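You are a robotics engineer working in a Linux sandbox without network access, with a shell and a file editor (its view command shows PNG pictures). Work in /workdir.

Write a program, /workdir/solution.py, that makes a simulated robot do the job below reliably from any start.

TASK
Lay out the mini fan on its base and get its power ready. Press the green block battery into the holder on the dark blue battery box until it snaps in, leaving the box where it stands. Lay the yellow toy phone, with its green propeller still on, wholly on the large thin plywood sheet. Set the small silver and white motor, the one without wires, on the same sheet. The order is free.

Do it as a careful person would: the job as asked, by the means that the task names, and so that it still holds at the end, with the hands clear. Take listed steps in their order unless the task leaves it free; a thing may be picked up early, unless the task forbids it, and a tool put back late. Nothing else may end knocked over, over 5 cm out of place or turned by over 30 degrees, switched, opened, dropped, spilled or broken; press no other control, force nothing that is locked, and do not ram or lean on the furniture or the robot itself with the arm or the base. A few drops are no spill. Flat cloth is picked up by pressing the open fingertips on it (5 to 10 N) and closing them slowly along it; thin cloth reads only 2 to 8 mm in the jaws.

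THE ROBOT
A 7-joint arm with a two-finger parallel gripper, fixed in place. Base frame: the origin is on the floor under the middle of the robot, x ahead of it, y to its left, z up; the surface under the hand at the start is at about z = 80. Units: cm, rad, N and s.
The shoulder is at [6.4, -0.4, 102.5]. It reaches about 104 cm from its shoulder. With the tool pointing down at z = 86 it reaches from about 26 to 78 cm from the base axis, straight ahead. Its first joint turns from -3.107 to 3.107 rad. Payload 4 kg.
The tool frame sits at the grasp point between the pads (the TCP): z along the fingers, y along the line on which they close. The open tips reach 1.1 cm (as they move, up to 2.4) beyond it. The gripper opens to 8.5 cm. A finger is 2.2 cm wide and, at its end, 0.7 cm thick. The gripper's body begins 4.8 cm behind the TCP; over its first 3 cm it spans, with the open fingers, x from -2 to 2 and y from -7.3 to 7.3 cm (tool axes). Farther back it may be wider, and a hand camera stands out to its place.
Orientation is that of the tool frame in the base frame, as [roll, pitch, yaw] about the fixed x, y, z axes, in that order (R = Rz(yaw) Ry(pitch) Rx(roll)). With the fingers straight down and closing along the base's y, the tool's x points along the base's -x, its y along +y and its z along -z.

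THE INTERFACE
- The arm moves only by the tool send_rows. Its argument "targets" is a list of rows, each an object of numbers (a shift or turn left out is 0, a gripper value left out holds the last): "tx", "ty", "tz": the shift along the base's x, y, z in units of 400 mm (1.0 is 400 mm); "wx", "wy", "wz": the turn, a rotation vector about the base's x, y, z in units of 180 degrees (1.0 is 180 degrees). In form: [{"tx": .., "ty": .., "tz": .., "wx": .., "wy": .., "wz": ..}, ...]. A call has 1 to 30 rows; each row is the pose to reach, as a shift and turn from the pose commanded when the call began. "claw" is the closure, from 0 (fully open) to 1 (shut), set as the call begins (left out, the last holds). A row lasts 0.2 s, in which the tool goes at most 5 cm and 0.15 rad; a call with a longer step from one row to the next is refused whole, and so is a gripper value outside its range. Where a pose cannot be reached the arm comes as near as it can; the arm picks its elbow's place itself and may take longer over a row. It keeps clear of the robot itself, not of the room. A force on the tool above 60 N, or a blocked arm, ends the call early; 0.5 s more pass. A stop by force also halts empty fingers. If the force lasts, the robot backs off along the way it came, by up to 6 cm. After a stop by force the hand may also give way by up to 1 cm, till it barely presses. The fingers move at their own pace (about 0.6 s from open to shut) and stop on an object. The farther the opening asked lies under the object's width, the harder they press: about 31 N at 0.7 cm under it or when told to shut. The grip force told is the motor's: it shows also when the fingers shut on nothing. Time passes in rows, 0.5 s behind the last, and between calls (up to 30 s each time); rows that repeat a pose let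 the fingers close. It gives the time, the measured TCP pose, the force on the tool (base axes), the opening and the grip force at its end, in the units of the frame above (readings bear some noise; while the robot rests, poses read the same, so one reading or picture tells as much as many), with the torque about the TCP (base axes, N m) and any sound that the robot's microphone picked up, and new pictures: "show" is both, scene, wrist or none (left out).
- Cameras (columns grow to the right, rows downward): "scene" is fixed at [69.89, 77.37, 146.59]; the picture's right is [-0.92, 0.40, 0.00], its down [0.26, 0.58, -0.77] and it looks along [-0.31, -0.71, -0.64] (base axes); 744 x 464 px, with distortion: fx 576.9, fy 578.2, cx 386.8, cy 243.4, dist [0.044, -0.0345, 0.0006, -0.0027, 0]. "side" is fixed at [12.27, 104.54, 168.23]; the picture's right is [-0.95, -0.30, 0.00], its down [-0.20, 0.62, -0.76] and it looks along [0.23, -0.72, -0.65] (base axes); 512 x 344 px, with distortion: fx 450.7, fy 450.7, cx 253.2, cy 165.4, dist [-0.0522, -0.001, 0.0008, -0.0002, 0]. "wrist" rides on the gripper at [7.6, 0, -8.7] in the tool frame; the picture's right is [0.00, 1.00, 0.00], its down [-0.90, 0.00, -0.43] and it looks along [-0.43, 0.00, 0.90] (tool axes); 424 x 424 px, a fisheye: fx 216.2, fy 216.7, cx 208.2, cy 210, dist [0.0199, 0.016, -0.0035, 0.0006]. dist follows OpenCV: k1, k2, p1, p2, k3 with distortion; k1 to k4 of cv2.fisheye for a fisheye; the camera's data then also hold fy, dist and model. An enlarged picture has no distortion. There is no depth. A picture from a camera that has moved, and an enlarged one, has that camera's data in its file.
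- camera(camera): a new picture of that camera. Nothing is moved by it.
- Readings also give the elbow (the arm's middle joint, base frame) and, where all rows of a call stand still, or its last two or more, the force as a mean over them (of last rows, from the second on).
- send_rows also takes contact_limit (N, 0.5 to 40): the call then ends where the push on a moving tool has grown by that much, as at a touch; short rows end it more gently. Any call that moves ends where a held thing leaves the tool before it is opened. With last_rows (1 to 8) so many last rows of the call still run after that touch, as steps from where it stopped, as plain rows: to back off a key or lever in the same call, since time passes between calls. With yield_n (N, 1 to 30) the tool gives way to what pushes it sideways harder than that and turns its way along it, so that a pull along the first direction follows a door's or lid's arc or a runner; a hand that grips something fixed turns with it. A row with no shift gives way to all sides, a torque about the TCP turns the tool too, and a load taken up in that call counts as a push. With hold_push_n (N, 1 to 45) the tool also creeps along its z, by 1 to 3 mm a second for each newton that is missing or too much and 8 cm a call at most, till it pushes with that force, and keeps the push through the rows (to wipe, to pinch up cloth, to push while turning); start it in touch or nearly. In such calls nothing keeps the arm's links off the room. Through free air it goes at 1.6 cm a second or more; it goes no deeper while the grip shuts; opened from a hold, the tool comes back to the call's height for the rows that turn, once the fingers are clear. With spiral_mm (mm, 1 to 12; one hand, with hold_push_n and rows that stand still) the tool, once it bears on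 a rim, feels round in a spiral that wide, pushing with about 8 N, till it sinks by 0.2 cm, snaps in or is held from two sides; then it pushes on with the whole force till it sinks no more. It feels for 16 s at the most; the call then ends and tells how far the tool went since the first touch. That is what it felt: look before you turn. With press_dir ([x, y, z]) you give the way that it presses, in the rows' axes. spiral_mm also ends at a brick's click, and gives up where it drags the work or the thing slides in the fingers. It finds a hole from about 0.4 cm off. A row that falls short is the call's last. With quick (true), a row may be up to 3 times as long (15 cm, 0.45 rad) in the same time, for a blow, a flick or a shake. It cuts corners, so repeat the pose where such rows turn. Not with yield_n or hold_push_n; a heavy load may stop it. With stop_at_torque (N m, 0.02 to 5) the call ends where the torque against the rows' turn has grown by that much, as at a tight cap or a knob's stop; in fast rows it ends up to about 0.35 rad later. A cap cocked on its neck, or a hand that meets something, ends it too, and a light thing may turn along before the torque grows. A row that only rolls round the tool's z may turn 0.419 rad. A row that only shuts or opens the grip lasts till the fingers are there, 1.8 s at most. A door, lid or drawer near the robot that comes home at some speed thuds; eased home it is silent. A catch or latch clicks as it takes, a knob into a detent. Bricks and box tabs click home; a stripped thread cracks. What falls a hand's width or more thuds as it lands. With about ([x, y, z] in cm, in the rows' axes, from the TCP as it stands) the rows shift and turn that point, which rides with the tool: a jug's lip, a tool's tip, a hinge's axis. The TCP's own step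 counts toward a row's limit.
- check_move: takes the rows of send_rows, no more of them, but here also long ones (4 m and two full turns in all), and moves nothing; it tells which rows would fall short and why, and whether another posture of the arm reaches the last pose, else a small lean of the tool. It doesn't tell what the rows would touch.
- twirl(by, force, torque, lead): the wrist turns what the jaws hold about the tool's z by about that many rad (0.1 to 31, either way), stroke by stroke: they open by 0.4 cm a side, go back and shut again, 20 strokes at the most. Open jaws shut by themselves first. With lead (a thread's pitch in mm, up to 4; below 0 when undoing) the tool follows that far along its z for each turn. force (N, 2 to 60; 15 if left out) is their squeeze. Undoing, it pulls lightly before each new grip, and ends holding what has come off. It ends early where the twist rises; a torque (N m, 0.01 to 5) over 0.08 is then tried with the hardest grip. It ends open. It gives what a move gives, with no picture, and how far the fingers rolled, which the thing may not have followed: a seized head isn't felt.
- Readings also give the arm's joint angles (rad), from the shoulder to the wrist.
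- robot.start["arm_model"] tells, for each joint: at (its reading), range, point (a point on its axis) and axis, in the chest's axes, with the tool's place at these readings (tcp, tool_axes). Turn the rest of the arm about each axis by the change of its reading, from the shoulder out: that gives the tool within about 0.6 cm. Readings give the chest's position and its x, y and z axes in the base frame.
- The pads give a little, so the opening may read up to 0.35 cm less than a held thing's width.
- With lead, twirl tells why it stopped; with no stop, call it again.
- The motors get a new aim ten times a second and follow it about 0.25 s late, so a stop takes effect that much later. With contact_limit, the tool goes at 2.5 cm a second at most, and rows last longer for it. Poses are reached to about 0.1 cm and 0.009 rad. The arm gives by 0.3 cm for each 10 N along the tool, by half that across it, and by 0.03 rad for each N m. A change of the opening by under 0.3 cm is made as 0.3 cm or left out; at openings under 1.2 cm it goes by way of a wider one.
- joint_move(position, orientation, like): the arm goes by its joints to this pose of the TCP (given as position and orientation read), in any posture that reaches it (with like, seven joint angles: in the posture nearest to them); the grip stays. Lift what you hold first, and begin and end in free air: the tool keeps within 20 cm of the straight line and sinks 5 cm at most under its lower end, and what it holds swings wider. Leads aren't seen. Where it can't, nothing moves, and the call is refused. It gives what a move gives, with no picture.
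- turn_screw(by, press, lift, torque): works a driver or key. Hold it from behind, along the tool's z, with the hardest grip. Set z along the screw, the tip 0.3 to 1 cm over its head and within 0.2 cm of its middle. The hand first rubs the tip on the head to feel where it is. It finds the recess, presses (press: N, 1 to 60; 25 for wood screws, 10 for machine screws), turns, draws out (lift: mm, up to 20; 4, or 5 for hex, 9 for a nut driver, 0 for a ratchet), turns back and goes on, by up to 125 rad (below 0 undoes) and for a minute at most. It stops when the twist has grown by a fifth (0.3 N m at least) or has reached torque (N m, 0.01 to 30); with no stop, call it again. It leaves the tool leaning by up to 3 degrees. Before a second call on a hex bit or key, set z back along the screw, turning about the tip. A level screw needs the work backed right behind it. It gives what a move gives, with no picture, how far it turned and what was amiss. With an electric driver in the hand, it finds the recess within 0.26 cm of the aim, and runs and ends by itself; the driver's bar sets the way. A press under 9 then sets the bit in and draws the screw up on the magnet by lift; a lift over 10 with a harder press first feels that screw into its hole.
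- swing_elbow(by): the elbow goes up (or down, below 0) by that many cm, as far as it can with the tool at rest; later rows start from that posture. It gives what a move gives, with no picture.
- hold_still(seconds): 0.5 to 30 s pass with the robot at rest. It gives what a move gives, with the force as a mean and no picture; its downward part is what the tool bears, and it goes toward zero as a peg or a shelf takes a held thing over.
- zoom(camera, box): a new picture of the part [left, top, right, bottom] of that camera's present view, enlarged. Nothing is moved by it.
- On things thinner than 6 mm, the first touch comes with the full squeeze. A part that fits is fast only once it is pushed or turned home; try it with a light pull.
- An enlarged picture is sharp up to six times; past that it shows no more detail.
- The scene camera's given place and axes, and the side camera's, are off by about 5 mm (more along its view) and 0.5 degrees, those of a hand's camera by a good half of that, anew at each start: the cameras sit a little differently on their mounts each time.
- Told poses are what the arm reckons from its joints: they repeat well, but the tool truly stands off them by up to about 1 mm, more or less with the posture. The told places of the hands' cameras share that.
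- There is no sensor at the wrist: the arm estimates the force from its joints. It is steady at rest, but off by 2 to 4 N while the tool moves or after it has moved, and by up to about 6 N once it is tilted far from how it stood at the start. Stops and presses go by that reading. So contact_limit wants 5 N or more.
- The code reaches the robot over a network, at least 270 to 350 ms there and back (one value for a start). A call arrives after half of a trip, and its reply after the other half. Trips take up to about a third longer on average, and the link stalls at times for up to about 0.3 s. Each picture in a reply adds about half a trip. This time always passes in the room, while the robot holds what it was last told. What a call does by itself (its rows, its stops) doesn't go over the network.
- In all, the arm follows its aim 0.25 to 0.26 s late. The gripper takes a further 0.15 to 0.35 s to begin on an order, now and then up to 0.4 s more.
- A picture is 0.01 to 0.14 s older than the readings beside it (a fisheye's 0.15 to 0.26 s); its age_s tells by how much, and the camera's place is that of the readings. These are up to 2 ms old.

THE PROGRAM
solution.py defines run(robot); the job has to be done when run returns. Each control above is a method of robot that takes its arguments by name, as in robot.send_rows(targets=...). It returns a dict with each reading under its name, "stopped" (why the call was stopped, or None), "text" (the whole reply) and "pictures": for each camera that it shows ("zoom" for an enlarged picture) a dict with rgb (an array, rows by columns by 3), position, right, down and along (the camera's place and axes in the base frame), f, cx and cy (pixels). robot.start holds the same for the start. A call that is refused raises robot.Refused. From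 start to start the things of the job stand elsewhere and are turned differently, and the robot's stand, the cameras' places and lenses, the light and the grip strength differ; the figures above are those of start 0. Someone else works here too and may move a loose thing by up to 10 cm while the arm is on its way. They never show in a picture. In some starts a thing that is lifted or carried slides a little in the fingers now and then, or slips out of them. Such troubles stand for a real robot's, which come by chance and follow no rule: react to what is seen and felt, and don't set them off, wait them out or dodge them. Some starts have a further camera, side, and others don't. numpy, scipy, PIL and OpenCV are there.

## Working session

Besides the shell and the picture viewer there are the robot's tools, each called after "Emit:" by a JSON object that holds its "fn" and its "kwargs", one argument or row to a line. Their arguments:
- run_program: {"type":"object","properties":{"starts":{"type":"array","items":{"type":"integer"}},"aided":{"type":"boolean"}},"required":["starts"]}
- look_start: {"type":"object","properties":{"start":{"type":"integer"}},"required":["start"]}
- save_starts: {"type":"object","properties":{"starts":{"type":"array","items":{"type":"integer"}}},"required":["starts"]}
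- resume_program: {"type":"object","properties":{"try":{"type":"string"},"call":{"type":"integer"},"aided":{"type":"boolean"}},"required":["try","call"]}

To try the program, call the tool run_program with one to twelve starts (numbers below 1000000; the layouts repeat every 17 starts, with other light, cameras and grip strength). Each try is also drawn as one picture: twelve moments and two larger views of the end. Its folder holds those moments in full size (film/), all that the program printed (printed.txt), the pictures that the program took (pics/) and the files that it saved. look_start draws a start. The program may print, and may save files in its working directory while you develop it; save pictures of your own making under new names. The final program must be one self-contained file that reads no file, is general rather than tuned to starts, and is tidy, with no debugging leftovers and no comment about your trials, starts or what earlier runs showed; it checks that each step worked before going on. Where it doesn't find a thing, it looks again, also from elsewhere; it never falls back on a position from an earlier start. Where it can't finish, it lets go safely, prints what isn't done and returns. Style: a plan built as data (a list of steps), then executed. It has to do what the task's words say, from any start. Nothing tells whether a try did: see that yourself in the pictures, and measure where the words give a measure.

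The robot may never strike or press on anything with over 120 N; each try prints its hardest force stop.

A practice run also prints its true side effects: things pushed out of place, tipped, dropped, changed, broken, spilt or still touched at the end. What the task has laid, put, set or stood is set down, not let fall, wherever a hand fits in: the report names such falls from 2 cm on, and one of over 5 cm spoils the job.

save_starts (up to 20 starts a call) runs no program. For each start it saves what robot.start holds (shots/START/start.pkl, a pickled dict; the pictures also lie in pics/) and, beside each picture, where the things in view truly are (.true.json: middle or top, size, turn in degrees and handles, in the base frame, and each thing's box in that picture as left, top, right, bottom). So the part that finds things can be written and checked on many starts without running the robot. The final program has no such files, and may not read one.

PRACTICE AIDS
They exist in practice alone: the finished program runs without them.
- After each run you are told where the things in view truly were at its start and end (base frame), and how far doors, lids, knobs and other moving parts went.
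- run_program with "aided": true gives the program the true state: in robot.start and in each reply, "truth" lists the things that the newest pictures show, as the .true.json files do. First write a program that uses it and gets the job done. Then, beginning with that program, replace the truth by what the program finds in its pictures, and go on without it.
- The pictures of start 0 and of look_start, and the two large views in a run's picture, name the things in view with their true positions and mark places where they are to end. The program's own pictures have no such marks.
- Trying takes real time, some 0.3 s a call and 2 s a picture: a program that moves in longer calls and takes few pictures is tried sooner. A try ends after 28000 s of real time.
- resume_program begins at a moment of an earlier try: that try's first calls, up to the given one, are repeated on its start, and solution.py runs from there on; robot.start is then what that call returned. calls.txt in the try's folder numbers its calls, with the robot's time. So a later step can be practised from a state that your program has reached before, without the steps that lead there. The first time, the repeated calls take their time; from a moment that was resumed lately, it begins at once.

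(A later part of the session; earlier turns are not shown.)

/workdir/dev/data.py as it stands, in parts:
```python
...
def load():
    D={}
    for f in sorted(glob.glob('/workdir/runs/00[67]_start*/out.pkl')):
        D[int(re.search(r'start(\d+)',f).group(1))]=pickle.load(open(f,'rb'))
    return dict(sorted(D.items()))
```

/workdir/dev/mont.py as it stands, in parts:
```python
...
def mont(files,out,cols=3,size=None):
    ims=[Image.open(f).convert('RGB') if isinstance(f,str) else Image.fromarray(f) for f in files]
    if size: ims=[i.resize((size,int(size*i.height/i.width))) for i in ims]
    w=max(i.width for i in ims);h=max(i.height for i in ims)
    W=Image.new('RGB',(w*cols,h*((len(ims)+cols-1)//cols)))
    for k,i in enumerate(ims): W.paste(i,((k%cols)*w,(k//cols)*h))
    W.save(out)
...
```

View /workdir/pics/a.png

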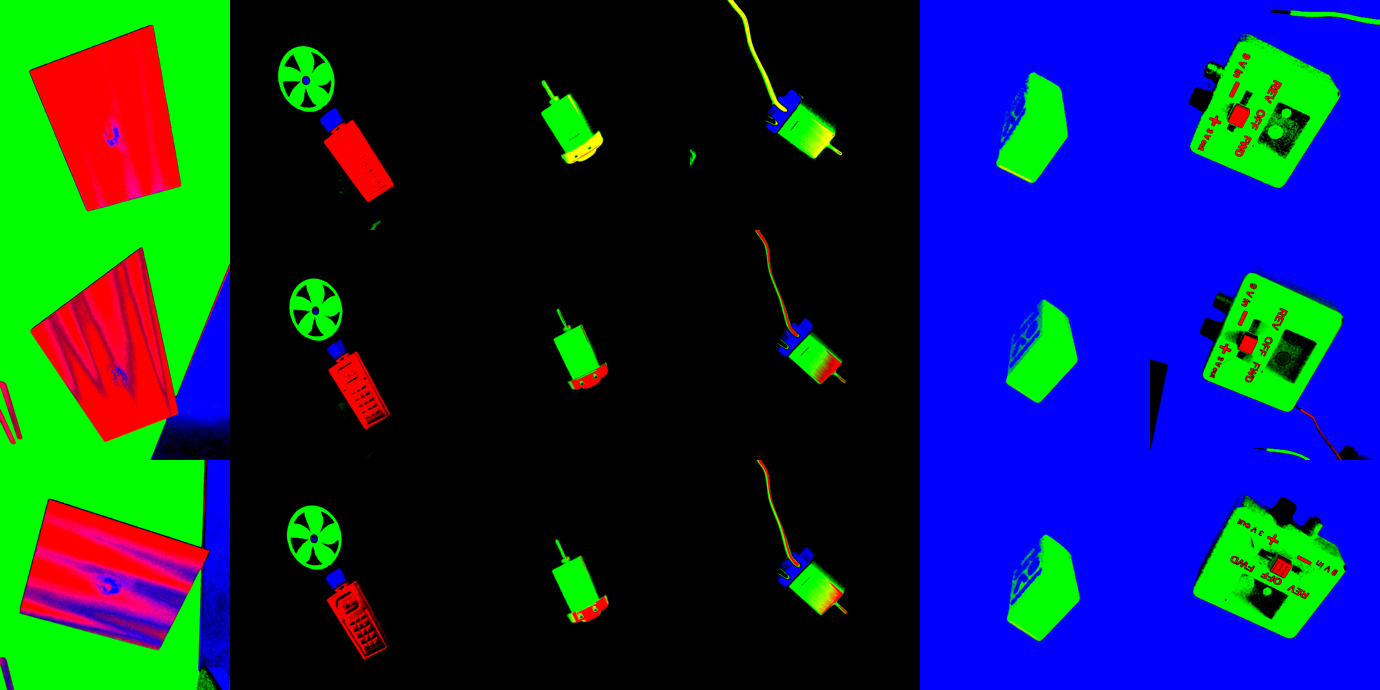

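```bash
cd /workdir && ls -la . src dev && cat src/a_head.py src/b_view.py src/c_find.py
```

```text
.:
total 44
drwxr-xr-x  8 agent agent 4096 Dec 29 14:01 .
drwxr-xr-x 22 root  root  4096 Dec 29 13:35 ..
drwxr-xr-x  2 agent agent 4096 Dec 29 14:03 dev
drwxr-xr-x  2 agent agent 4096 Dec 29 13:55 pics
drwxr-xr-x 16 agent agent 4096 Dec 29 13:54 runs
drwxr-xr-x 19 agent agent 4096 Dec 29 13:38 shots
-rw-r--r--  1 agent agent 6383 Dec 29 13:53 solution.py
drwxr-xr-x  2 agent agent 4096 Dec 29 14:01 src
drwxr-xr-x  3 agent agent 4096 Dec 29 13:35 start0
-rw-r--r--  1 agent agent  626 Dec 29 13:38 summ.py

dev:
total 64
drwxr-xr-x 2 agent agent 4096 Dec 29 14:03 .
drwxr-xr-x 8 agent agent 4096 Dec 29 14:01 ..
-rw-r--r-- 1 agent agent 1289 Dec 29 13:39 base.py
-rw-r--r-- 1 agent agent 6383 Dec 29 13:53 collect1.py
-rw-r--r-- 1 agent agent  287 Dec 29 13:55 data.py
-rw-r--r-- 1 agent agent  913 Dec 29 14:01 lib.py
-rw-r--r-- 1 agent agent  527 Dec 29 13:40 mont.py
-rw-r--r-- 1 agent agent 3479 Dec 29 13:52 motion0.py
-rw-r--r-- 1 agent agent 1002 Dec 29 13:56 mounts.pkl
-rw-r--r-- 1 agent agent  719 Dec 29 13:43 t1.py
-rw-r--r-- 1 agent agent 2370 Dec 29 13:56 t2.py
-rw-r--r-- 1 agent agent 1313 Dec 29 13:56 t3.py
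-rw-r--r-- 1 agent agent 1264 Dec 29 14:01 t4.py
-rw-r--r-- 1 agent agent  547 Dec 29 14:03 t5.py
-rw-r--r-- 1 agent agent 1942 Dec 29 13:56 vis0.py

src:
total 28
drwxr-xr-x 2 agent agent 4096 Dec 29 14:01 .
drwxr-xr-x 8 agent agent 4096 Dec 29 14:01 ..
-rw-r--r-- 1 agent agent 3277 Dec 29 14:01 a_head.py
-rw-r--r-- 1 agent agent 4842 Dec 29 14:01 b_view.py
-rw-r--r-- 1 agent agent 4434 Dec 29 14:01 c_find.py
"""Snap the block battery into its box and lay the toy phone and the spare motor on the sheet.

Lengths are in cm, angles in rad, forces in N. Everything is found with the hand's camera.
"""

import itertools
import math
from dataclasses import dataclass, replace
from functools import cached_property
from typing import Callable

import cv2
import numpy as np
from scipy.ndimage import uniform_filter1d
from scipy.optimize import least_squares, minimize
from scipy.spatial.transform import Rotation

UP = np.array([0.0, 0.0, 1.0])
FINGERS_DOWN = np.diag([-1.0, 1.0, -1.0])
FULL_OPENING = 8.5
TIP = 2.4  # how far the nearly shut fingertips reach beyond the TCP
FINGER_HALF_WIDTH = 1.1


class Setback(Exception):
    """Something did not go as planned; the step has to begin again with a fresh look."""


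# --------------------------------------------------------------------------- geometry

def wrap(angle):
    return (angle + math.pi) % math.tau - math.pi


def about_z(angle):
    cos, sin = math.cos(angle), math.sin(angle)
    return np.array([[cos, -sin, 0.0], [sin, cos, 0.0], [0.0, 0.0, 1.0]])


def about_y(angle):
    cos, sin = math.cos(angle), math.sin(angle)
    return np.array([[cos, 0.0, sin], [0.0, 1.0, 0.0], [-sin, 0.0, cos]])


def unit(vectors):
    return vectors / np.linalg.norm(vectors, axis=-1, keepdims=True)


def ramp(value, low, high):
    return np.clip((value - low) / (high - low), 0.0, 1.0)


def grid(half, cell):
    """A level square of points round the origin; x runs along the columns, y along the rows."""
    steps = np.arange(-math.ceil(half / cell), math.ceil(half / cell) + 1) * cell
    x, y = np.meshgrid(steps, steps)
    return np.stack([x, y, np.zeros_like(x)], axis=-1)


@dataclass(frozen=True, eq=False)
class Frame:
    """A place and an orientation; the columns of axes are the frame's own x, y and z."""
    origin: np.ndarray
    axes: np.ndarray

    @classmethod
    def level(cls, origin, yaw=0.0):
        return cls(np.array(origin, float), about_z(yaw))

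    @classmethod
    def tool(cls, origin, heading, lean=0.0):
        """Fingers down, the camera behind them, their tips leaning by lean toward heading."""
        return cls(np.array(origin, float), about_z(heading) @ about_y(-lean) @ FINGERS_DOWN)

    @property
    def yaw(self):
        """The turn about the vertical, read from the y axis; for the tool it is the heading."""
        return math.atan2(-self.axes[0, 1], self.axes[1, 1])

    @property
    def lean(self):
        fingers = about_z(-self.yaw) @ self.axes[:, 2]
        return math.atan2(fingers[0], -fingers[2])

    def __matmul__(self, other):
        return Frame(self.outward(other.origin), self.axes @ other.axes)

    def inverse(self):
        return Frame(-self.origin @ self.axes, self.axes.T)

    def outward(self, points):
        return self.origin + np.asarray(points) @ self.axes.T

    def inward(self, points):
        return (np.asarray(points) - self.origin) @ self.axes

    def moved(self, shift):
        return replace(self, origin=self.origin + shift)

    def distance(self, other):
        return float(np.linalg.norm(self.origin - other.origin))

    def angle(self, other):
        return float(Rotation.from_matrix(self.axes @ other.axes.T).magnitude())


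# --------------------------------------------------------------------------- pictures

MAT_TONE = np.array([0.6, 1.0, 0.52], np.float32)  # the green mat under white light


@dataclass(frozen=True, eq=False)
class View:
    """A picture of the hand's camera, with the camera's place and the gripper's state."""
    picture: dict
    tool: Frame
    opening: float
    mount: np.ndarray  # the camera's shift and turn from its told place, in its own axes
    mat_colour: np.ndarray

    @cached_property
    def camera(self):
        told = np.array([self.picture[axis] for axis in ("right", "down", "along")], float).T
        return Frame(np.array(self.picture["position"], float), told) @ Frame(
            self.mount[:3], Rotation.from_rotvec(self.mount[3:]).as_matrix())

    @cached_property
    def lens(self):
        picture = self.picture
        return (np.array([picture["f"], picture.get("fy", picture["f"])]),
                np.array([picture["cx"], picture["cy"]]))

    def project(self, points):
        focal, middle = self.lens
        local = self.camera.inward(points)
        side, depth = local[..., :2], local[..., 2:]
        if self.picture.get("model") != "fisheye":
            return middle + focal * side / np.maximum(depth, 1e-3)
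        radius = np.linalg.norm(side, axis=-1, keepdims=True) + 1e-9
        angle = np.arctan2(radius, depth)
        bent = angle * np.polyval([*self.picture["dist"][::-1], 1.0], angle ** 2)
        return middle + focal * side / radius * bent

    def rays(self, pixels):
        """The lines of sight of pixels of an enlarged picture."""
        focal, middle = self.lens
        side = (pixels - middle) / focal
        return np.concatenate([side, np.ones_like(side[..., :1])], -1) @ self.camera.axes.T

    def on_level(self, pixels, height):
        eye, rays = self.camera.origin, self.rays(pixels)
        return eye + rays * (height - eye[2]) / rays[..., 2:]

    def sample(self, image, points):
        pixels = self.project(points).astype(np.float32)
        return cv2.remap(image, pixels[..., 0], pixels[..., 1], cv2.INTER_LINEAR)

    def shows(self, points):
        """Which points lie in the picture and not behind the gripper."""
        pixels, size = self.project(points), np.array(self.picture["rgb"].shape[1::-1])
        shown = np.all((pixels > 1) & (pixels < size - 2), axis=-1)
        if self.picture.get("model") == "fisheye":
            shown &= np.linalg.norm(pixels - self.lens[1], axis=-1) < 1.06 * self.lens[0][0]
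        eye = self.tool.inward(self.camera.origin)
        sight = self.tool.inward(points) - eye
        tip = TIP + 0.25 - 1.3 * (self.opening / FULL_OPENING) ** 3
        for face in (FINGER_HALF_WIDTH + 0.2, -FINGER_HALF_WIDTH - 0.2):
            share = (face - eye[0]) / np.minimum(sight[..., 0], -1e-6)
            aside = np.abs(eye[1] + share * sight[..., 1]) - self.opening / 2
            back = tip - (eye[2] + share * sight[..., 2])
            finger = (back > 0) & (aside > -0.25 - 0.4 * ramp(back, 3, 5)) & (aside < 2.2 + back)
            shown &= (share > 1) | ~(finger | (back > 4.6))
        return shown

    @cached_property
    def tone(self):
        """The colours, balanced and scaled so that the mat has MAT_TONE."""
        smooth = cv2.GaussianBlur(self.picture["rgb"].astype(np.float32), (0, 0), 0.7)
        return smooth * (MAT_TONE / self.mat_colour).astype(np.float32)

    @cached_property
    def tints(self):
        """For each named colour, how well each pixel matches it, from 0 to 1."""
        red, green, blue = np.moveaxis(self.tone, -1, 0)
        high, low = self.tone.max(-1), self.tone.min(-1)
        scale = green + 0.08
        warmth = (red - blue) / (red + 0.08)
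        teal = (ramp((blue - red) / scale, 0.02, 0.12) * ramp((green - red) / scale, 0.1, 0.2)
                * ramp((green - blue) / scale, -0.12, -0.02) * ramp(green, 0.08, 0.16))
        mat = ramp((green - np.maximum(red, blue)) / scale, 0.1, 0.24) * (1 - teal)
        grey = ramp((high - low) / (high + 0.08), 0.33, 0.2) * (1 - mat)
        glare = ramp(self.picture["rgb"].min(-1).astype(np.float32), 190, 225)
        amber = ramp(warmth, 0.54, 0.66) * ramp(red / scale, 0.9, 1.05)
        wood = ramp(warmth, 0.16, 0.26) * ramp(red, 0.7, 1.0) * (1 - mat)
        return {
            "mat": mat,
            "teal": teal,
            "amber": amber * ramp(red, 0.4, 0.7),
            "yellow": amber * ramp(red, 0.7, 1.1) * ramp(green / (red + 0.08), 0.35, 0.48),
            "pink": ramp(blue / scale, 0.85, 1.05) * ramp(red / scale, 1.1, 1.3),
            "wood": np.maximum(wood, glare),
            "metal": grey * ramp(high, 0.25, 0.4) * (1 - glare),
            "white": grey * ramp(low, 0.9, 1.3),
            "navy": ramp(green, 0.95, 0.7) * ramp(blue / (high + 0.03), 0.68, 0.85),
        }


# --------------------------------------------------------------------------- finding by outline

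@dataclass(frozen=True)
class Patch:
    """A rectangle of a thing's top view, or a rim round it, that should or shouldn't have a tint."""
    tint: str
    weight: float
    length: float
    width: float
    x: float = 0.0
    rim: float = 0.0

    def cover(self, points, cell):
        beyond = np.abs(points[..., :2] - [self.x, 0.0]) - [self.length / 2, self.width / 2]
        inside = ramp(beyond, cell / 2, -cell / 2).prod(-1)
        if self.rim:
            inside = ramp(beyond - self.rim, cell / 2, -cell / 2).prod(-1) - inside
        return inside / inside.sum()


@dataclass(frozen=True)
class Thing:
    """What a thing looks like from above. Its frame lies in the middle of its body."""
    name: str
    size: tuple  # of the body, along its x, y and z
    span: tuple  # x from, x to and half the width of the whole thing
    cell: float  # the detail needed to make it out
    patches: tuple

    @property
    def radius(self):
        return math.hypot(max(map(abs, self.span[:2])), self.span[2])

    @property
    def corners(self):
        rear, front, side = self.span
        return np.array([[x, y, 0.0] for x in (rear, front) for y in (-side, side)])


SHEET = Thing("plywood sheet", (20.0, 15.0, 0.6), (-10.0, 10.0, 7.5), 0.6, (
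    Patch("wood", 0.5, 20.0, 15.0), Patch("mat", -0.5, 20.0, 15.0),
    Patch("wood", -0.5, 20.0, 15.0, rim=2.0), Patch("mat", 0.5, 20.0, 15.0, rim=2.0)))
PHONE = Thing("toy phone", (8.3, 3.4, 2.1), (-4.3, 11.0, 2.3), 0.35, (
    Patch("yellow", 0.65, 8.3, 3.4), Patch("yellow", -0.5, 8.3, 3.4, rim=0.9),
    Patch("pink", 0.15, 1.3, 1.7, x=5.3), Patch("teal", 0.3, 3.6, 3.6, x=8.6)))
MOTOR = Thing("spare motor", (2.7, 2.0, 1.6), (-1.5, 2.3, 1.0), 0.2, (
    Patch("metal", 0.6, 2.6, 1.9), Patch("metal", -0.7, 2.7, 2.1, rim=0.7),
    Patch("white", 0.4, 0.55, 1.7, x=-1.0), Patch("metal", 0.1, 0.8, 0.25, x=1.75),
    Patch("amber", -3.0, 4.2, 2.0)))
BOX = Thing("battery box", (6.6, 5.7, 2.6), (-3.3, 3.3, 2.85), 0.4, (
    Patch("navy", 1.1, 6.6, 5.7), Patch("navy", -0.9, 7.6, 6.7, rim=1.5)))
BATTERY = Thing("block battery", (2.65, 1.75, 4.45), (-2.0, 2.0, 2.0), 0.25, (
    Patch("teal", 1.0, 2.4, 1.7), Patch("pink", -12.0, 9.0, 9.0),
    Patch("teal", -1.0, 8.0, 4.6, rim=1.0)))


def match(thing, view, centre, half, cell, yaws):
    """How well the thing fits at each point round centre, and at which of the yaws it does so."""
    margin = math.ceil((thing.radius + 3.0) / cell)
    points = centre + grid(half + margin * cell, cell)
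    shown = view.shows(points)
    seen = {tint: view.sample(view.tints[tint], points) * shown
            for tint in {patch.tint for patch in thing.patches}}
    stencil = grid((margin - 0.5) * cell, cell)
    inner = np.s_[margin:-margin, margin:-margin]
    scores = []
    for yaw in yaws:
        turned = stencil @ about_z(yaw)
        kernels = dict.fromkeys(seen, 0.0)
        for patch in thing.patches:
            kernels[patch.tint] = kernels[patch.tint] + patch.weight * patch.cover(turned, cell)
        scores.append(sum(cv2.filter2D(seen[tint], -1, kernels[tint])[inner] for tint in seen))
    return points[inner], np.max(scores, axis=0), np.asarray(yaws)[np.argmax(scores, axis=0)]


def sightings(thing, view, centre, half, count=1):
    """The best few (score, frame) of the thing within half of centre, at the height of centre."""
    all_round = np.arange(0.0, math.tau, math.tau / 24)
    points, scores, yaws = match(thing, view, centre, half, thing.cell, all_round)
    found = []
    for _ in range(count):
        best = np.unravel_index(scores.argmax(), scores.shape)
        found.append((float(scores[best]), Frame.level(points[best], yaws[best])))
        scores[np.linalg.norm(points - points[best], axis=-1) < 1.5 * thing.radius] = -1.0
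    return found


def outline_fit(thing, view, centre, half):
    """The score and the exact frame of a flat-lying thing near centre."""
    (_, rough), = sightings(thing, view, centre, half)
    points, scores, yaws = match(thing, view, rough.origin, 3 * thing.cell, thing.cell / 4,
                                 rough.yaw + np.linspace(-0.24, 0.24, 25))
    weights = np.maximum(scores - scores.max() + 0.02, 0.0)
    return float(scores.max()), Frame.level(
        np.tensordot(weights, points, 2) / weights.sum(), np.average(yaws, weights=weights))
```

```bash
cd /workdir && cat dev/lib.py dev/data.py dev/mont.py dev/motion0.py dev/collect1.py
```

```text
import sys,glob,pickle,types,time
sys.path.insert(0,'/workdir/dev')
import numpy as np, cv2
from data import load, mont
np.set_printoptions(precision=2,suppress=True,linewidth=200)
def source(): return ''.join(open(f).read() for f in sorted(glob.glob('/workdir/src/*.py')))
S=types.ModuleType('S'); sys.modules['S']=S; exec(compile(source(),'S','exec'),S.__dict__)
M0=pickle.load(open('/workdir/dev/mounts.pkl','rb'))
def mkview(o,s,out):
    m=M0[s][:6].copy(); m[3:]*=-1
    mat=np.median(np.concatenate([x['pic']['rgb'].reshape(-1,3) for x in out if x['tag']=='cal']),0)
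    return S.View(o['pic'],S.Frame(np.array(o['position']),S.Rotation.from_euler('xyz',o['orientation']).as_matrix()),o['width'],m,mat)
def truth(T,name):
    t=T[name]; c=np.array(t['centre'],float); y=np.radians(t['yaw'])
    if name=='toy phone bottle': y+=np.pi; c=c-0.6*np.array([np.cos(y),np.sin(y),0])
    return S.Frame.level(c,y)
import pickle,glob,re,sys
sys.path.insert(0,'/workdir/dev')
from mont import mont
def load():
    D={}
    for f in sorted(glob.glob('/workdir/runs/00[67]_start*/out.pkl')):
        D[int(re.search(r'start(\d+)',f).group(1))]=pickle.load(open(f,'rb'))
    return dict(sorted(D.items()))
import sys
from PIL import Image
def mont(files,out,cols=3,size=None):
    ims=[Image.open(f).convert('RGB') if isinstance(f,str) else Image.fromarray(f) for f in files]
    if size: ims=[i.resize((size,int(size*i.height/i.width))) for i in ims]
    w=max(i.width for i in ims);h=max(i.height for i in ims)
    W=Image.new('RGB',(w*cols,h*((len(ims)+cols-1)//cols)))
    for k,i in enumerate(ims): W.paste(i,((k%cols)*w,(k//cols)*h))
    W.save(out)
if __name__=='__main__':
    mont(sys.argv[3:],sys.argv[1],int(sys.argv[2]))
import math, pickle
from dataclasses import dataclass, replace
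import cv2
import numpy as np
from scipy.spatial.transform import Rotation

UP = np.array([0.0, 0.0, 1.0])
DOWN = np.diag([-1.0, 1.0, -1.0])
def wrap(a): return (a + math.pi) % math.tau - math.pi
def turn(axis, a): return Rotation.from_euler(axis, a).as_matrix()

@dataclass(frozen=True)
class Pose:
    point: np.ndarray
    yaw: float
    lean: float = 0.0
    @property
    def axes(self): return turn('z', self.yaw) @ turn('y', -self.lean) @ DOWN
    def moved(self, shift): return replace(self, point=self.point + shift)

class Arm:
    def __init__(self, robot):
        self.robot = robot; self.reading = robot.start
        m = robot.start['arm_model']; pts = np.array(m['point']); chest = np.array(robot.start['chest position'])
        self.shoulder = chest + [pts[0][0], pts[0][1], pts[1][2]]
        self.upper = np.linalg.norm(pts[3]-pts[1]); self.fore = np.linalg.norm(pts[5]-pts[3]); self.hand = np.linalg.norm(m['tcp']-pts[5])
    @property
    def axes(self): return Rotation.from_euler('xyz', self.reading['orientation']).as_matrix()
    @property
    def pose(self):
        R = self.axes; yaw = math.atan2(-R[0,1], R[1,1])
        z = turn('z', -yaw) @ R[:,2]
        return Pose(np.array(self.reading['position']), yaw, math.atan2(z[0], -z[2]))
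    def posture(self, pose):
        R = pose.axes; span = pose.point - self.hand*R[:,2] - self.shoulder
        d = np.linalg.norm(span); az = math.atan2(span[1], span[0])
        c = (d*d + self.fore**2 - self.upper**2)/(2*d*self.fore)
        el = math.asin(span[2]/d) - math.acos(min(c,1))
        f = np.array([math.cos(el)*math.cos(az), math.cos(el)*math.sin(az), math.sin(el)])
        h = np.cross(f, R[:,2])
        return d, az, math.atan2(-h @ R[:,0], h @ R[:,1]) % math.tau
    def call(self, name, **kw):
        self.reading = getattr(self.robot, name)(**kw); return self.reading
    def move(self, goal, speed=4.0, **kw):
        here = self.pose
        _, az0, t0 = self.posture(here); _, az1, t1 = self.posture(goal)
        q = self.reading['joint angles'][6] + math.pi
        t0 = q + wrap(t0 - q)
        want = t1 - t0 + az1 - az0
        spin = want + wrap(goal.yaw - here.yaw - want)
        d = goal.point - here.point
        n = int(max(1, math.ceil(np.linalg.norm(d)/speed), math.ceil(math.hypot(spin, goal.lean-here.lean)/0.13)))
        path = [Pose(here.point + d*k/n, here.yaw + spin*k/n, here.lean + (goal.lean-here.lean)*k/n) for k in range(1, n+1)]
        p0, R0 = here.point, self.axes
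        for i in range(0, n, 20):
            part = path[i:i+20]
            rows = [dict(zip(('tx','ty','tz','wx','wy','wz'), map(float, np.r_[(p.point-p0)/40, Rotation.from_matrix(p.axes @ R0.T).as_rotvec()/math.pi]))) for p in part]
            r = self.call('send_rows', targets=rows, **kw)
            p0, R0 = part[-1].point, part[-1].axes
        print('move', np.round(goal.point,2), round(goal.yaw,2), round(goal.lean,2), 'tw', round(t1,2), 'err', np.round(self.pose.point-goal.point,2), r['joint angles'], r['stopped'])
        return r
def proj(pic,P):
    d=np.atleast_2d(P)-pic['position']; x=d@pic['right'];y=d@pic['down'];z=d@pic['along']
    if pic.get('model')=='fisheye':
        r=np.hypot(x,y)+1e-12; t=np.arctan2(r,z);k=pic['dist']; td=t*(1+k[0]*t**2+k[1]*t**4+k[2]*t**6+k[3]*t**8)
        a,b=x/r*td,y/r*td
    else: a,b=x/z,y/z
    return np.c_[pic['cx']+pic['f']*a,pic['cy']+pic.get('fy',pic['f'])*b]
import math, pickle
from dataclasses import dataclass, replace
import cv2
import numpy as np
from scipy.spatial.transform import Rotation

UP = np.array([0.0, 0.0, 1.0])
DOWN = np.diag([-1.0, 1.0, -1.0])
def wrap(a): return (a + math.pi) % math.tau - math.pi
def turn(axis, a): return Rotation.from_euler(axis, a).as_matrix()

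@dataclass(frozen=True)
class Pose:
    point: np.ndarray
    yaw: float
    lean: float = 0.0
    @property
    def axes(self): return turn('z', self.yaw) @ turn('y', -self.lean) @ DOWN
    def moved(self, shift): return replace(self, point=self.point + shift)

class Arm:
    def __init__(self, robot):
        self.robot = robot; self.reading = robot.start
        m = robot.start['arm_model']; pts = np.array(m['point']); chest = np.array(robot.start['chest position'])
        self.shoulder = chest + [pts[0][0], pts[0][1], pts[1][2]]
        self.upper = np.linalg.norm(pts[3]-pts[1]); self.fore = np.linalg.norm(pts[5]-pts[3]); self.hand = np.linalg.norm(m['tcp']-pts[5])
    @property
    def axes(self): return Rotation.from_euler('xyz', self.reading['orientation']).as_matrix()
    @property
    def pose(self):
        R = self.axes; yaw = math.atan2(-R[0,1], R[1,1])
        z = turn('z', -yaw) @ R[:,2]
        return Pose(np.array(self.reading['position']), yaw, math.atan2(z[0], -z[2]))
    def posture(self, pose):
        R = pose.axes; span = pose.point - self.hand*R[:,2] - self.shoulder
        d = np.linalg.norm(span); az = math.atan2(span[1], span[0])
        c = (d*d + self.fore**2 - self.upper**2)/(2*d*self.fore)
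        el = math.asin(span[2]/d) - math.acos(min(c,1))
        f = np.array([math.cos(el)*math.cos(az), math.cos(el)*math.sin(az), math.sin(el)])
        h = np.cross(f, R[:,2])
        return d, az, math.atan2(-h @ R[:,0], h @ R[:,1]) % math.tau
    def call(self, name, **kw):
        self.reading = getattr(self.robot, name)(**kw); return self.reading
    def move(self, goal, speed=4.0, **kw):
        here = self.pose
        _, az0, t0 = self.posture(here); _, az1, t1 = self.posture(goal)
        q = self.reading['joint angles'][6] + math.pi
        t0 = q + wrap(t0 - q)
        want = t1 - t0 + az1 - az0
        spin = want + wrap(goal.yaw - here.yaw - want)
        d = goal.point - here.point
        n = int(max(1, math.ceil(np.linalg.norm(d)/speed), math.ceil(math.hypot(spin, goal.lean-here.lean)/0.13)))
        path = [Pose(here.point + d*k/n, here.yaw + spin*k/n, here.lean + (goal.lean-here.lean)*k/n) for k in range(1, n+1)]
        p0, R0 = here.point, self.axes
        for i in range(0, n, 20):
            part = path[i:i+20]
            rows = [dict(zip(('tx','ty','tz','wx','wy','wz'), map(float, np.r_[(p.point-p0)/40, Rotation.from_matrix(p.axes @ R0.T).as_rotvec()/math.pi]))) for p in part]
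            r = self.call('send_rows', targets=rows, **kw)
            p0, R0 = part[-1].point, part[-1].axes
        if np.linalg.norm(self.pose.point-goal.point)>0.4 or r['stopped']: print('move', np.round(goal.point,2), round(goal.yaw,2), round(goal.lean,2), 'tw', round(t1,2), 'err', np.round(self.pose.point-goal.point,2), r['joint angles'], r['stopped'])
        return r
def proj(pic,P):
    d=np.atleast_2d(P)-pic['position']; x=d@pic['right'];y=d@pic['down'];z=d@pic['along']
    if pic.get('model')=='fisheye':
        r=np.hypot(x,y)+1e-12; t=np.arctan2(r,z);k=pic['dist']; td=t*(1+k[0]*t**2+k[1]*t**4+k[2]*t**6+k[3]*t**8)
        a,b=x/r*td,y/r*td
    else: a,b=x/z,y/z
    return np.c_[pic['cx']+pic['f']*a,pic['cy']+pic.get('fy',pic['f'])*b]
def run(robot):
    a=Arm(robot); out=[]; T={}
    def note(r):
        for t in r.get('truth',[]):
            if t['name']=='rechargeable block battery' and t['tilt']!=0: continue
            T[t['name']]=t
    note(robot.start)
    def keep(tag,pic): out.append(dict(tag=tag,pic=pic,position=a.reading['position'],orientation=a.reading['orientation'],width=a.reading['gripper_width']))
    CAM=np.array([7.6,0,-8.7])
    def zoom(tag,P,rad):
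        R=a.axes
        pic=dict(robot.start['pictures']['wrist']); R0=Rotation.from_euler('xyz',robot.start['orientation']).as_matrix()
        for k in ('right','down','along'): pic[k]=R@R0.T@pic[k]
        pic['position']=a.pose.point+R@CAM
        u,v=proj(pic,P)[0]; half=max(30,216*math.atan(rad/np.linalg.norm(P-pic['position'])))
        b=np.clip([u-half,v-half,u+half,v+half],0,424).astype(int).tolist()
        z=robot.zoom(camera='wrist',box=b); note(z); keep(tag,z['pictures']['zoom'])
    def aim(P,tw,lean,dist,tilt):
        yaw=math.atan2(P[1],P[0]-6)+tw
        h=np.array([math.cos(yaw),math.sin(yaw),0])
        eye=P+dist*(UP*math.cos(tilt)-h*math.sin(tilt))
        p=Pose(eye,yaw,lean)
        p=p.moved(-p.axes@CAM)
        if a.posture(p)[0]>70.5: return aim(P,tw,lean+0.04,dist,tilt+0.02)
        return p
    first=Pose(np.array([54.,-12,112]),0.2)
    az=a.posture(first)
    try:
        r=a.call('joint_move',position=first.point.tolist(),orientation=Rotation.from_matrix(first.axes).as_euler('xyz').tolist(),like=[az[1],0.45,0,1.15,0,1.55,az[2]-math.pi])
        print('jm',r['time_s'],r['stopped'])
    except robot.Refused as e: print('refused',e)
    for P in (first,Pose(np.array([52.,25,112]),0.8),Pose(np.array([35.,49,111]),1.35)):
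        r=a.move(P,show='wrist'); note(r); keep('survey',r['pictures']['wrist'])
    P=np.array(T['plywood sheet']['centre']); a.move(aim(P,0.5,0,30,0.15)); zoom('sheet',P,14)
    P=np.array(T['toy phone bottle']['centre'])+[0,-2.5,0]; a.move(aim(P,0.5,0,20,0.15)); zoom('phone',P,10)
    P=np.array(T['spare motor']['centre']); a.move(aim(P,0.5,0,18,0.15)); zoom('motor',P,5)
    C=np.array([42.,-3,80])
    for tw,lean,dist,tilt in ((0.4,0,22,0.2),(0.4,0.4,30,0.55),(1.9,0,30,0.4),(3.4,0,21,0.0),(3.4,-0.45,26,0.0),(1.9,-0.4,23,-0.15)):
        a.move(aim(C,tw,lean,dist,tilt)); zoom('cal',C,6.5)
    P=np.array(T['rechargeable block battery']['centre'])
    a.move(aim(P,1.9,0,18,0.45)); zoom('battery',P,5)
    a.move(aim(P,0.5,0,18,0.45)); zoom('battery',P,5)
    P=np.array(T['wired motor']['centre']); a.move(aim(P,0.5,0,20,0.3)); zoom('wired',P,5)
    P=np.array(T['battery box']['centre'])+[0,0,1.3]
    far=max(0,P[0]-66)
    a.move(aim(P,0.3,min(0.55,far*0.03),20,0.4+far*0.022)); zoom('box',P,6)
    if far<9:
        a.move(aim(P,1.3,0,20,0.3)); zoom('box',P,6)
    pickle.dump((out,T),open('out.pkl','wb'))
```

```bash
cd /workdir && cat dev/t2.py dev/t4.py dev/t5.py; cat summ.py; ls runs
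```

```text
import sys; sys.path.insert(0,'/workdir/dev')
from data import *
from vis0 import *
np.set_printoptions(precision=3,suppress=True,linewidth=150)
def tracks(pics,C,mount=None):
    views=[View(p,mount) for p in pics]; cell=0.05
    G=grid(C,6,cell)
    ims=[]
    for v in views:
        g=v.sample(cv2.GaussianBlur(v.rgb[...,1].astype(np.float32),(0,0),0.7),G)
        ims.append((cv2.GaussianBlur(g,(0,0),1.0)-cv2.GaussianBlur(g,(0,0),6))/(cv2.GaussianBlur(g,(0,0),6)+5))
    out=[]; h=16; S=26; n=len(G)
    for i in range(h+S,n-h-S,14):
        for j in range(h+S,n-h-S,14):
            tp=ims[0][i-h:i+h+1,j-h:j+h+1]
            for k in range(1,len(views)):
                sc=cv2.matchTemplate(ims[k][i-h-S:i+h+S+1,j-h-S:j+h+S+1],tp,cv2.TM_CCOEFF_NORMED)
                a,b=np.unravel_index(sc.argmax(),sc.shape)
                if sc[a,b]<0.55 or not(0<a<2*S and 0<b<2*S): continue
                da=0.5*(sc[a-1,b]-sc[a+1,b])/(sc[a-1,b]-2*sc[a,b]+sc[a+1,b]); db=0.5*(sc[a,b-1]-sc[a,b+1])/(sc[a,b-1]-2*sc[a,b]+sc[a,b+1])
                P=G[i,j]+cell*np.array([b+db-S,a+da-S,0])
                out.append((k,views[0].project(G[i,j]),views[k].project(P),sc[a,b]))
    return out
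def solve(pics,tr,nuis=0.0,prior=10,use=None):
    K=np.array([t[0] for t in tr]);A=np.array([t[1] for t in tr]);B=np.array([t[2] for t in tr]); n=len(pics)
    use=use or range(1,n)
    def res(x):
        vs=[View(p,x[:6]) for p in pics]
        if nuis:
            for k,v in enumerate(vs): v.eye=v.eye+x[7+3*k:10+3*k]
        r=[((vs[0].on_level(A[K==k],80+x[6])-vs[k].on_level(B[K==k],80+x[6]))[:,:2]).ravel()/0.03 for k in use]
        return np.concatenate(r+[x[:3]/0.3,x[3:6]/0.006,[x[6]/prior],x[7:]/(nuis or 1)])
    s=least_squares(res,np.zeros(7+(3*n if nuis else 0)),loss='soft_l1',x_scale='jac')
    return s.x,np.median(np.abs(s.fun))*0.03
if __name__=='__main__':
    D=load(); M={}
    for s,(out,T) in D.items():
        pics=[o['pic'] for o in out if o['tag']=='cal']
        tr=tracks(pics,np.array([42.,-3,80]))
        x,e=solve(pics,tr); print(s,np.bincount([t[0] for t in tr]),x,round(e,4))
        x,e=solve(pics,tr,0.03); print('   nuis',x[:7],round(e,4),np.abs(x[7:]).max().round(3))
        x2,e=solve(pics,tr,0.03,0.001); print('   fix ',x2[:7],round(e,4),np.abs(x2[7:]).max().round(3))
        M[s]=x[:7]
    pickle.dump(M,open('dev/mounts.pkl','wb'))
from lib import *
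D=load()
N=[(S.SHEET,'plywood sheet','sheet',.6),(S.PHONE,'toy phone bottle','phone',1.05),(S.MOTOR,'spare motor','motor',.8),(S.BOX,'battery box','box',1.3),(S.BATTERY,'rechargeable block battery','battery',2.4)]
for s,(out,T) in D.items():
    t0=time.time(); line=f'{s:2d}'
    for th,n,tag,h in N:
        tr=truth(T,n); good=[];bad=[(-1,None)]
        for o in out:
            if o['tag']!='survey': continue
            v=mkview(o,s,out); c=np.r_[o['position'][:2],80+h]
            f=S.sightings(th,v,c,40,3)
            good.append(max([sc for sc,fr in f if fr.distance(tr)<2.5],default=0))
            bad+=[(sc,fr.origin[:2].round()) for sc,fr in f if fr.distance(tr)>=2.5]
        b=max(bad,key=lambda x:x[0])
        line+=f' | {tag} {np.array(good)} x{b[0]:.2f}{b[1]}'
    print(line,round(time.time()-t0,1))
for s,(out,T) in D.items():
    line=f'{s:2d}'; t0=time.time()
    for th,n,tag,h in N[:3]+[(S.MOTOR,'wired motor','wired',.8)]:
        o=[o for o in out if o['tag']==tag][0]; tr=truth(T,n); v=mkview(o,s,out)
        sc,fr=S.outline_fit(th,v,np.r_[tr.origin[:2],80+h+M0[s][6]],3)
        line+=f' | {tag} {sc:.2f} {tr.inward(fr.origin)[:2]} {np.degrees(S.wrap(fr.yaw-tr.yaw)):.0f}'
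    print(line,round(time.time()-t0,1))
from lib import *
D=load(); ims=[]
def rgbm(v,a,b,c): return (np.dstack([v.tints[a],v.tints[b],v.tints[c]])*255).astype(np.uint8)
for s in (2,6,7):
    out,T=D[s]; g=lambda t,k=0:mkview([o for o in out if o['tag']==t][k],s,out)
    ims+=[rgbm(g('sheet'),'wood','mat','metal'),rgbm(g('phone'),'yellow','teal','pink'),rgbm(g('motor'),'white','metal','amber'),rgbm(g('wired'),'white','metal','amber'),rgbm(g('battery'),'white','teal','mat'),rgbm(g('box'),'white','navy','mat')]
    v=g('survey',1); print(s,v.mat_colour)
mont(ims,'pics/a.png',6,230)
import json,glob,pickle,sys
for s in map(int,sys.argv[1:]):
    T={}
    for c in ('scene','wrist','side'):
        try: t=json.load(open(f'shots/{s}/pics/000_{c}.true.json'))
        except: continue
        for x in t['things']: T[(x['name'],tuple(x['centre']))]=x
    d=pickle.load(open(f'shots/{s}/start.pkl','rb'))
    print('==',s,d['position'],d['orientation'],list(d['pictures']), d['chest position'], d['pictures']['scene']['position'], d['pictures']['scene']['rgb'].shape)
    for k in sorted(T):
        x=T[k]
        if 'size' in x: print('   ',x['name'],x['centre'],x['size'],x['yaw'],x['tilt'],x['foot_top_z'])
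002_start0
003_start0
004_start0
005_start0
006_start1
006_start7
007_start10
007_start12
007_start14
007_start15
007_start2
007_start5
007_start6
007_start8
```

```bash
cd /workdir && cat > dev/t6.py <<'E'
from lib import *
D=load(); ims=[]
for s in (1,2,5,6,7,14):
    out,T=D[s]; g=lambda t,k=0:[o for o in out if o['tag']==t][k]['pic']['rgb']
    ims+=[g('sheet'),g('phone'),g('motor'),g('wired'),g('battery'),g('box')]
mont(ims,'pics/a.png',6,250)
E
python dev/t6.py
```

```text
(no output)
```

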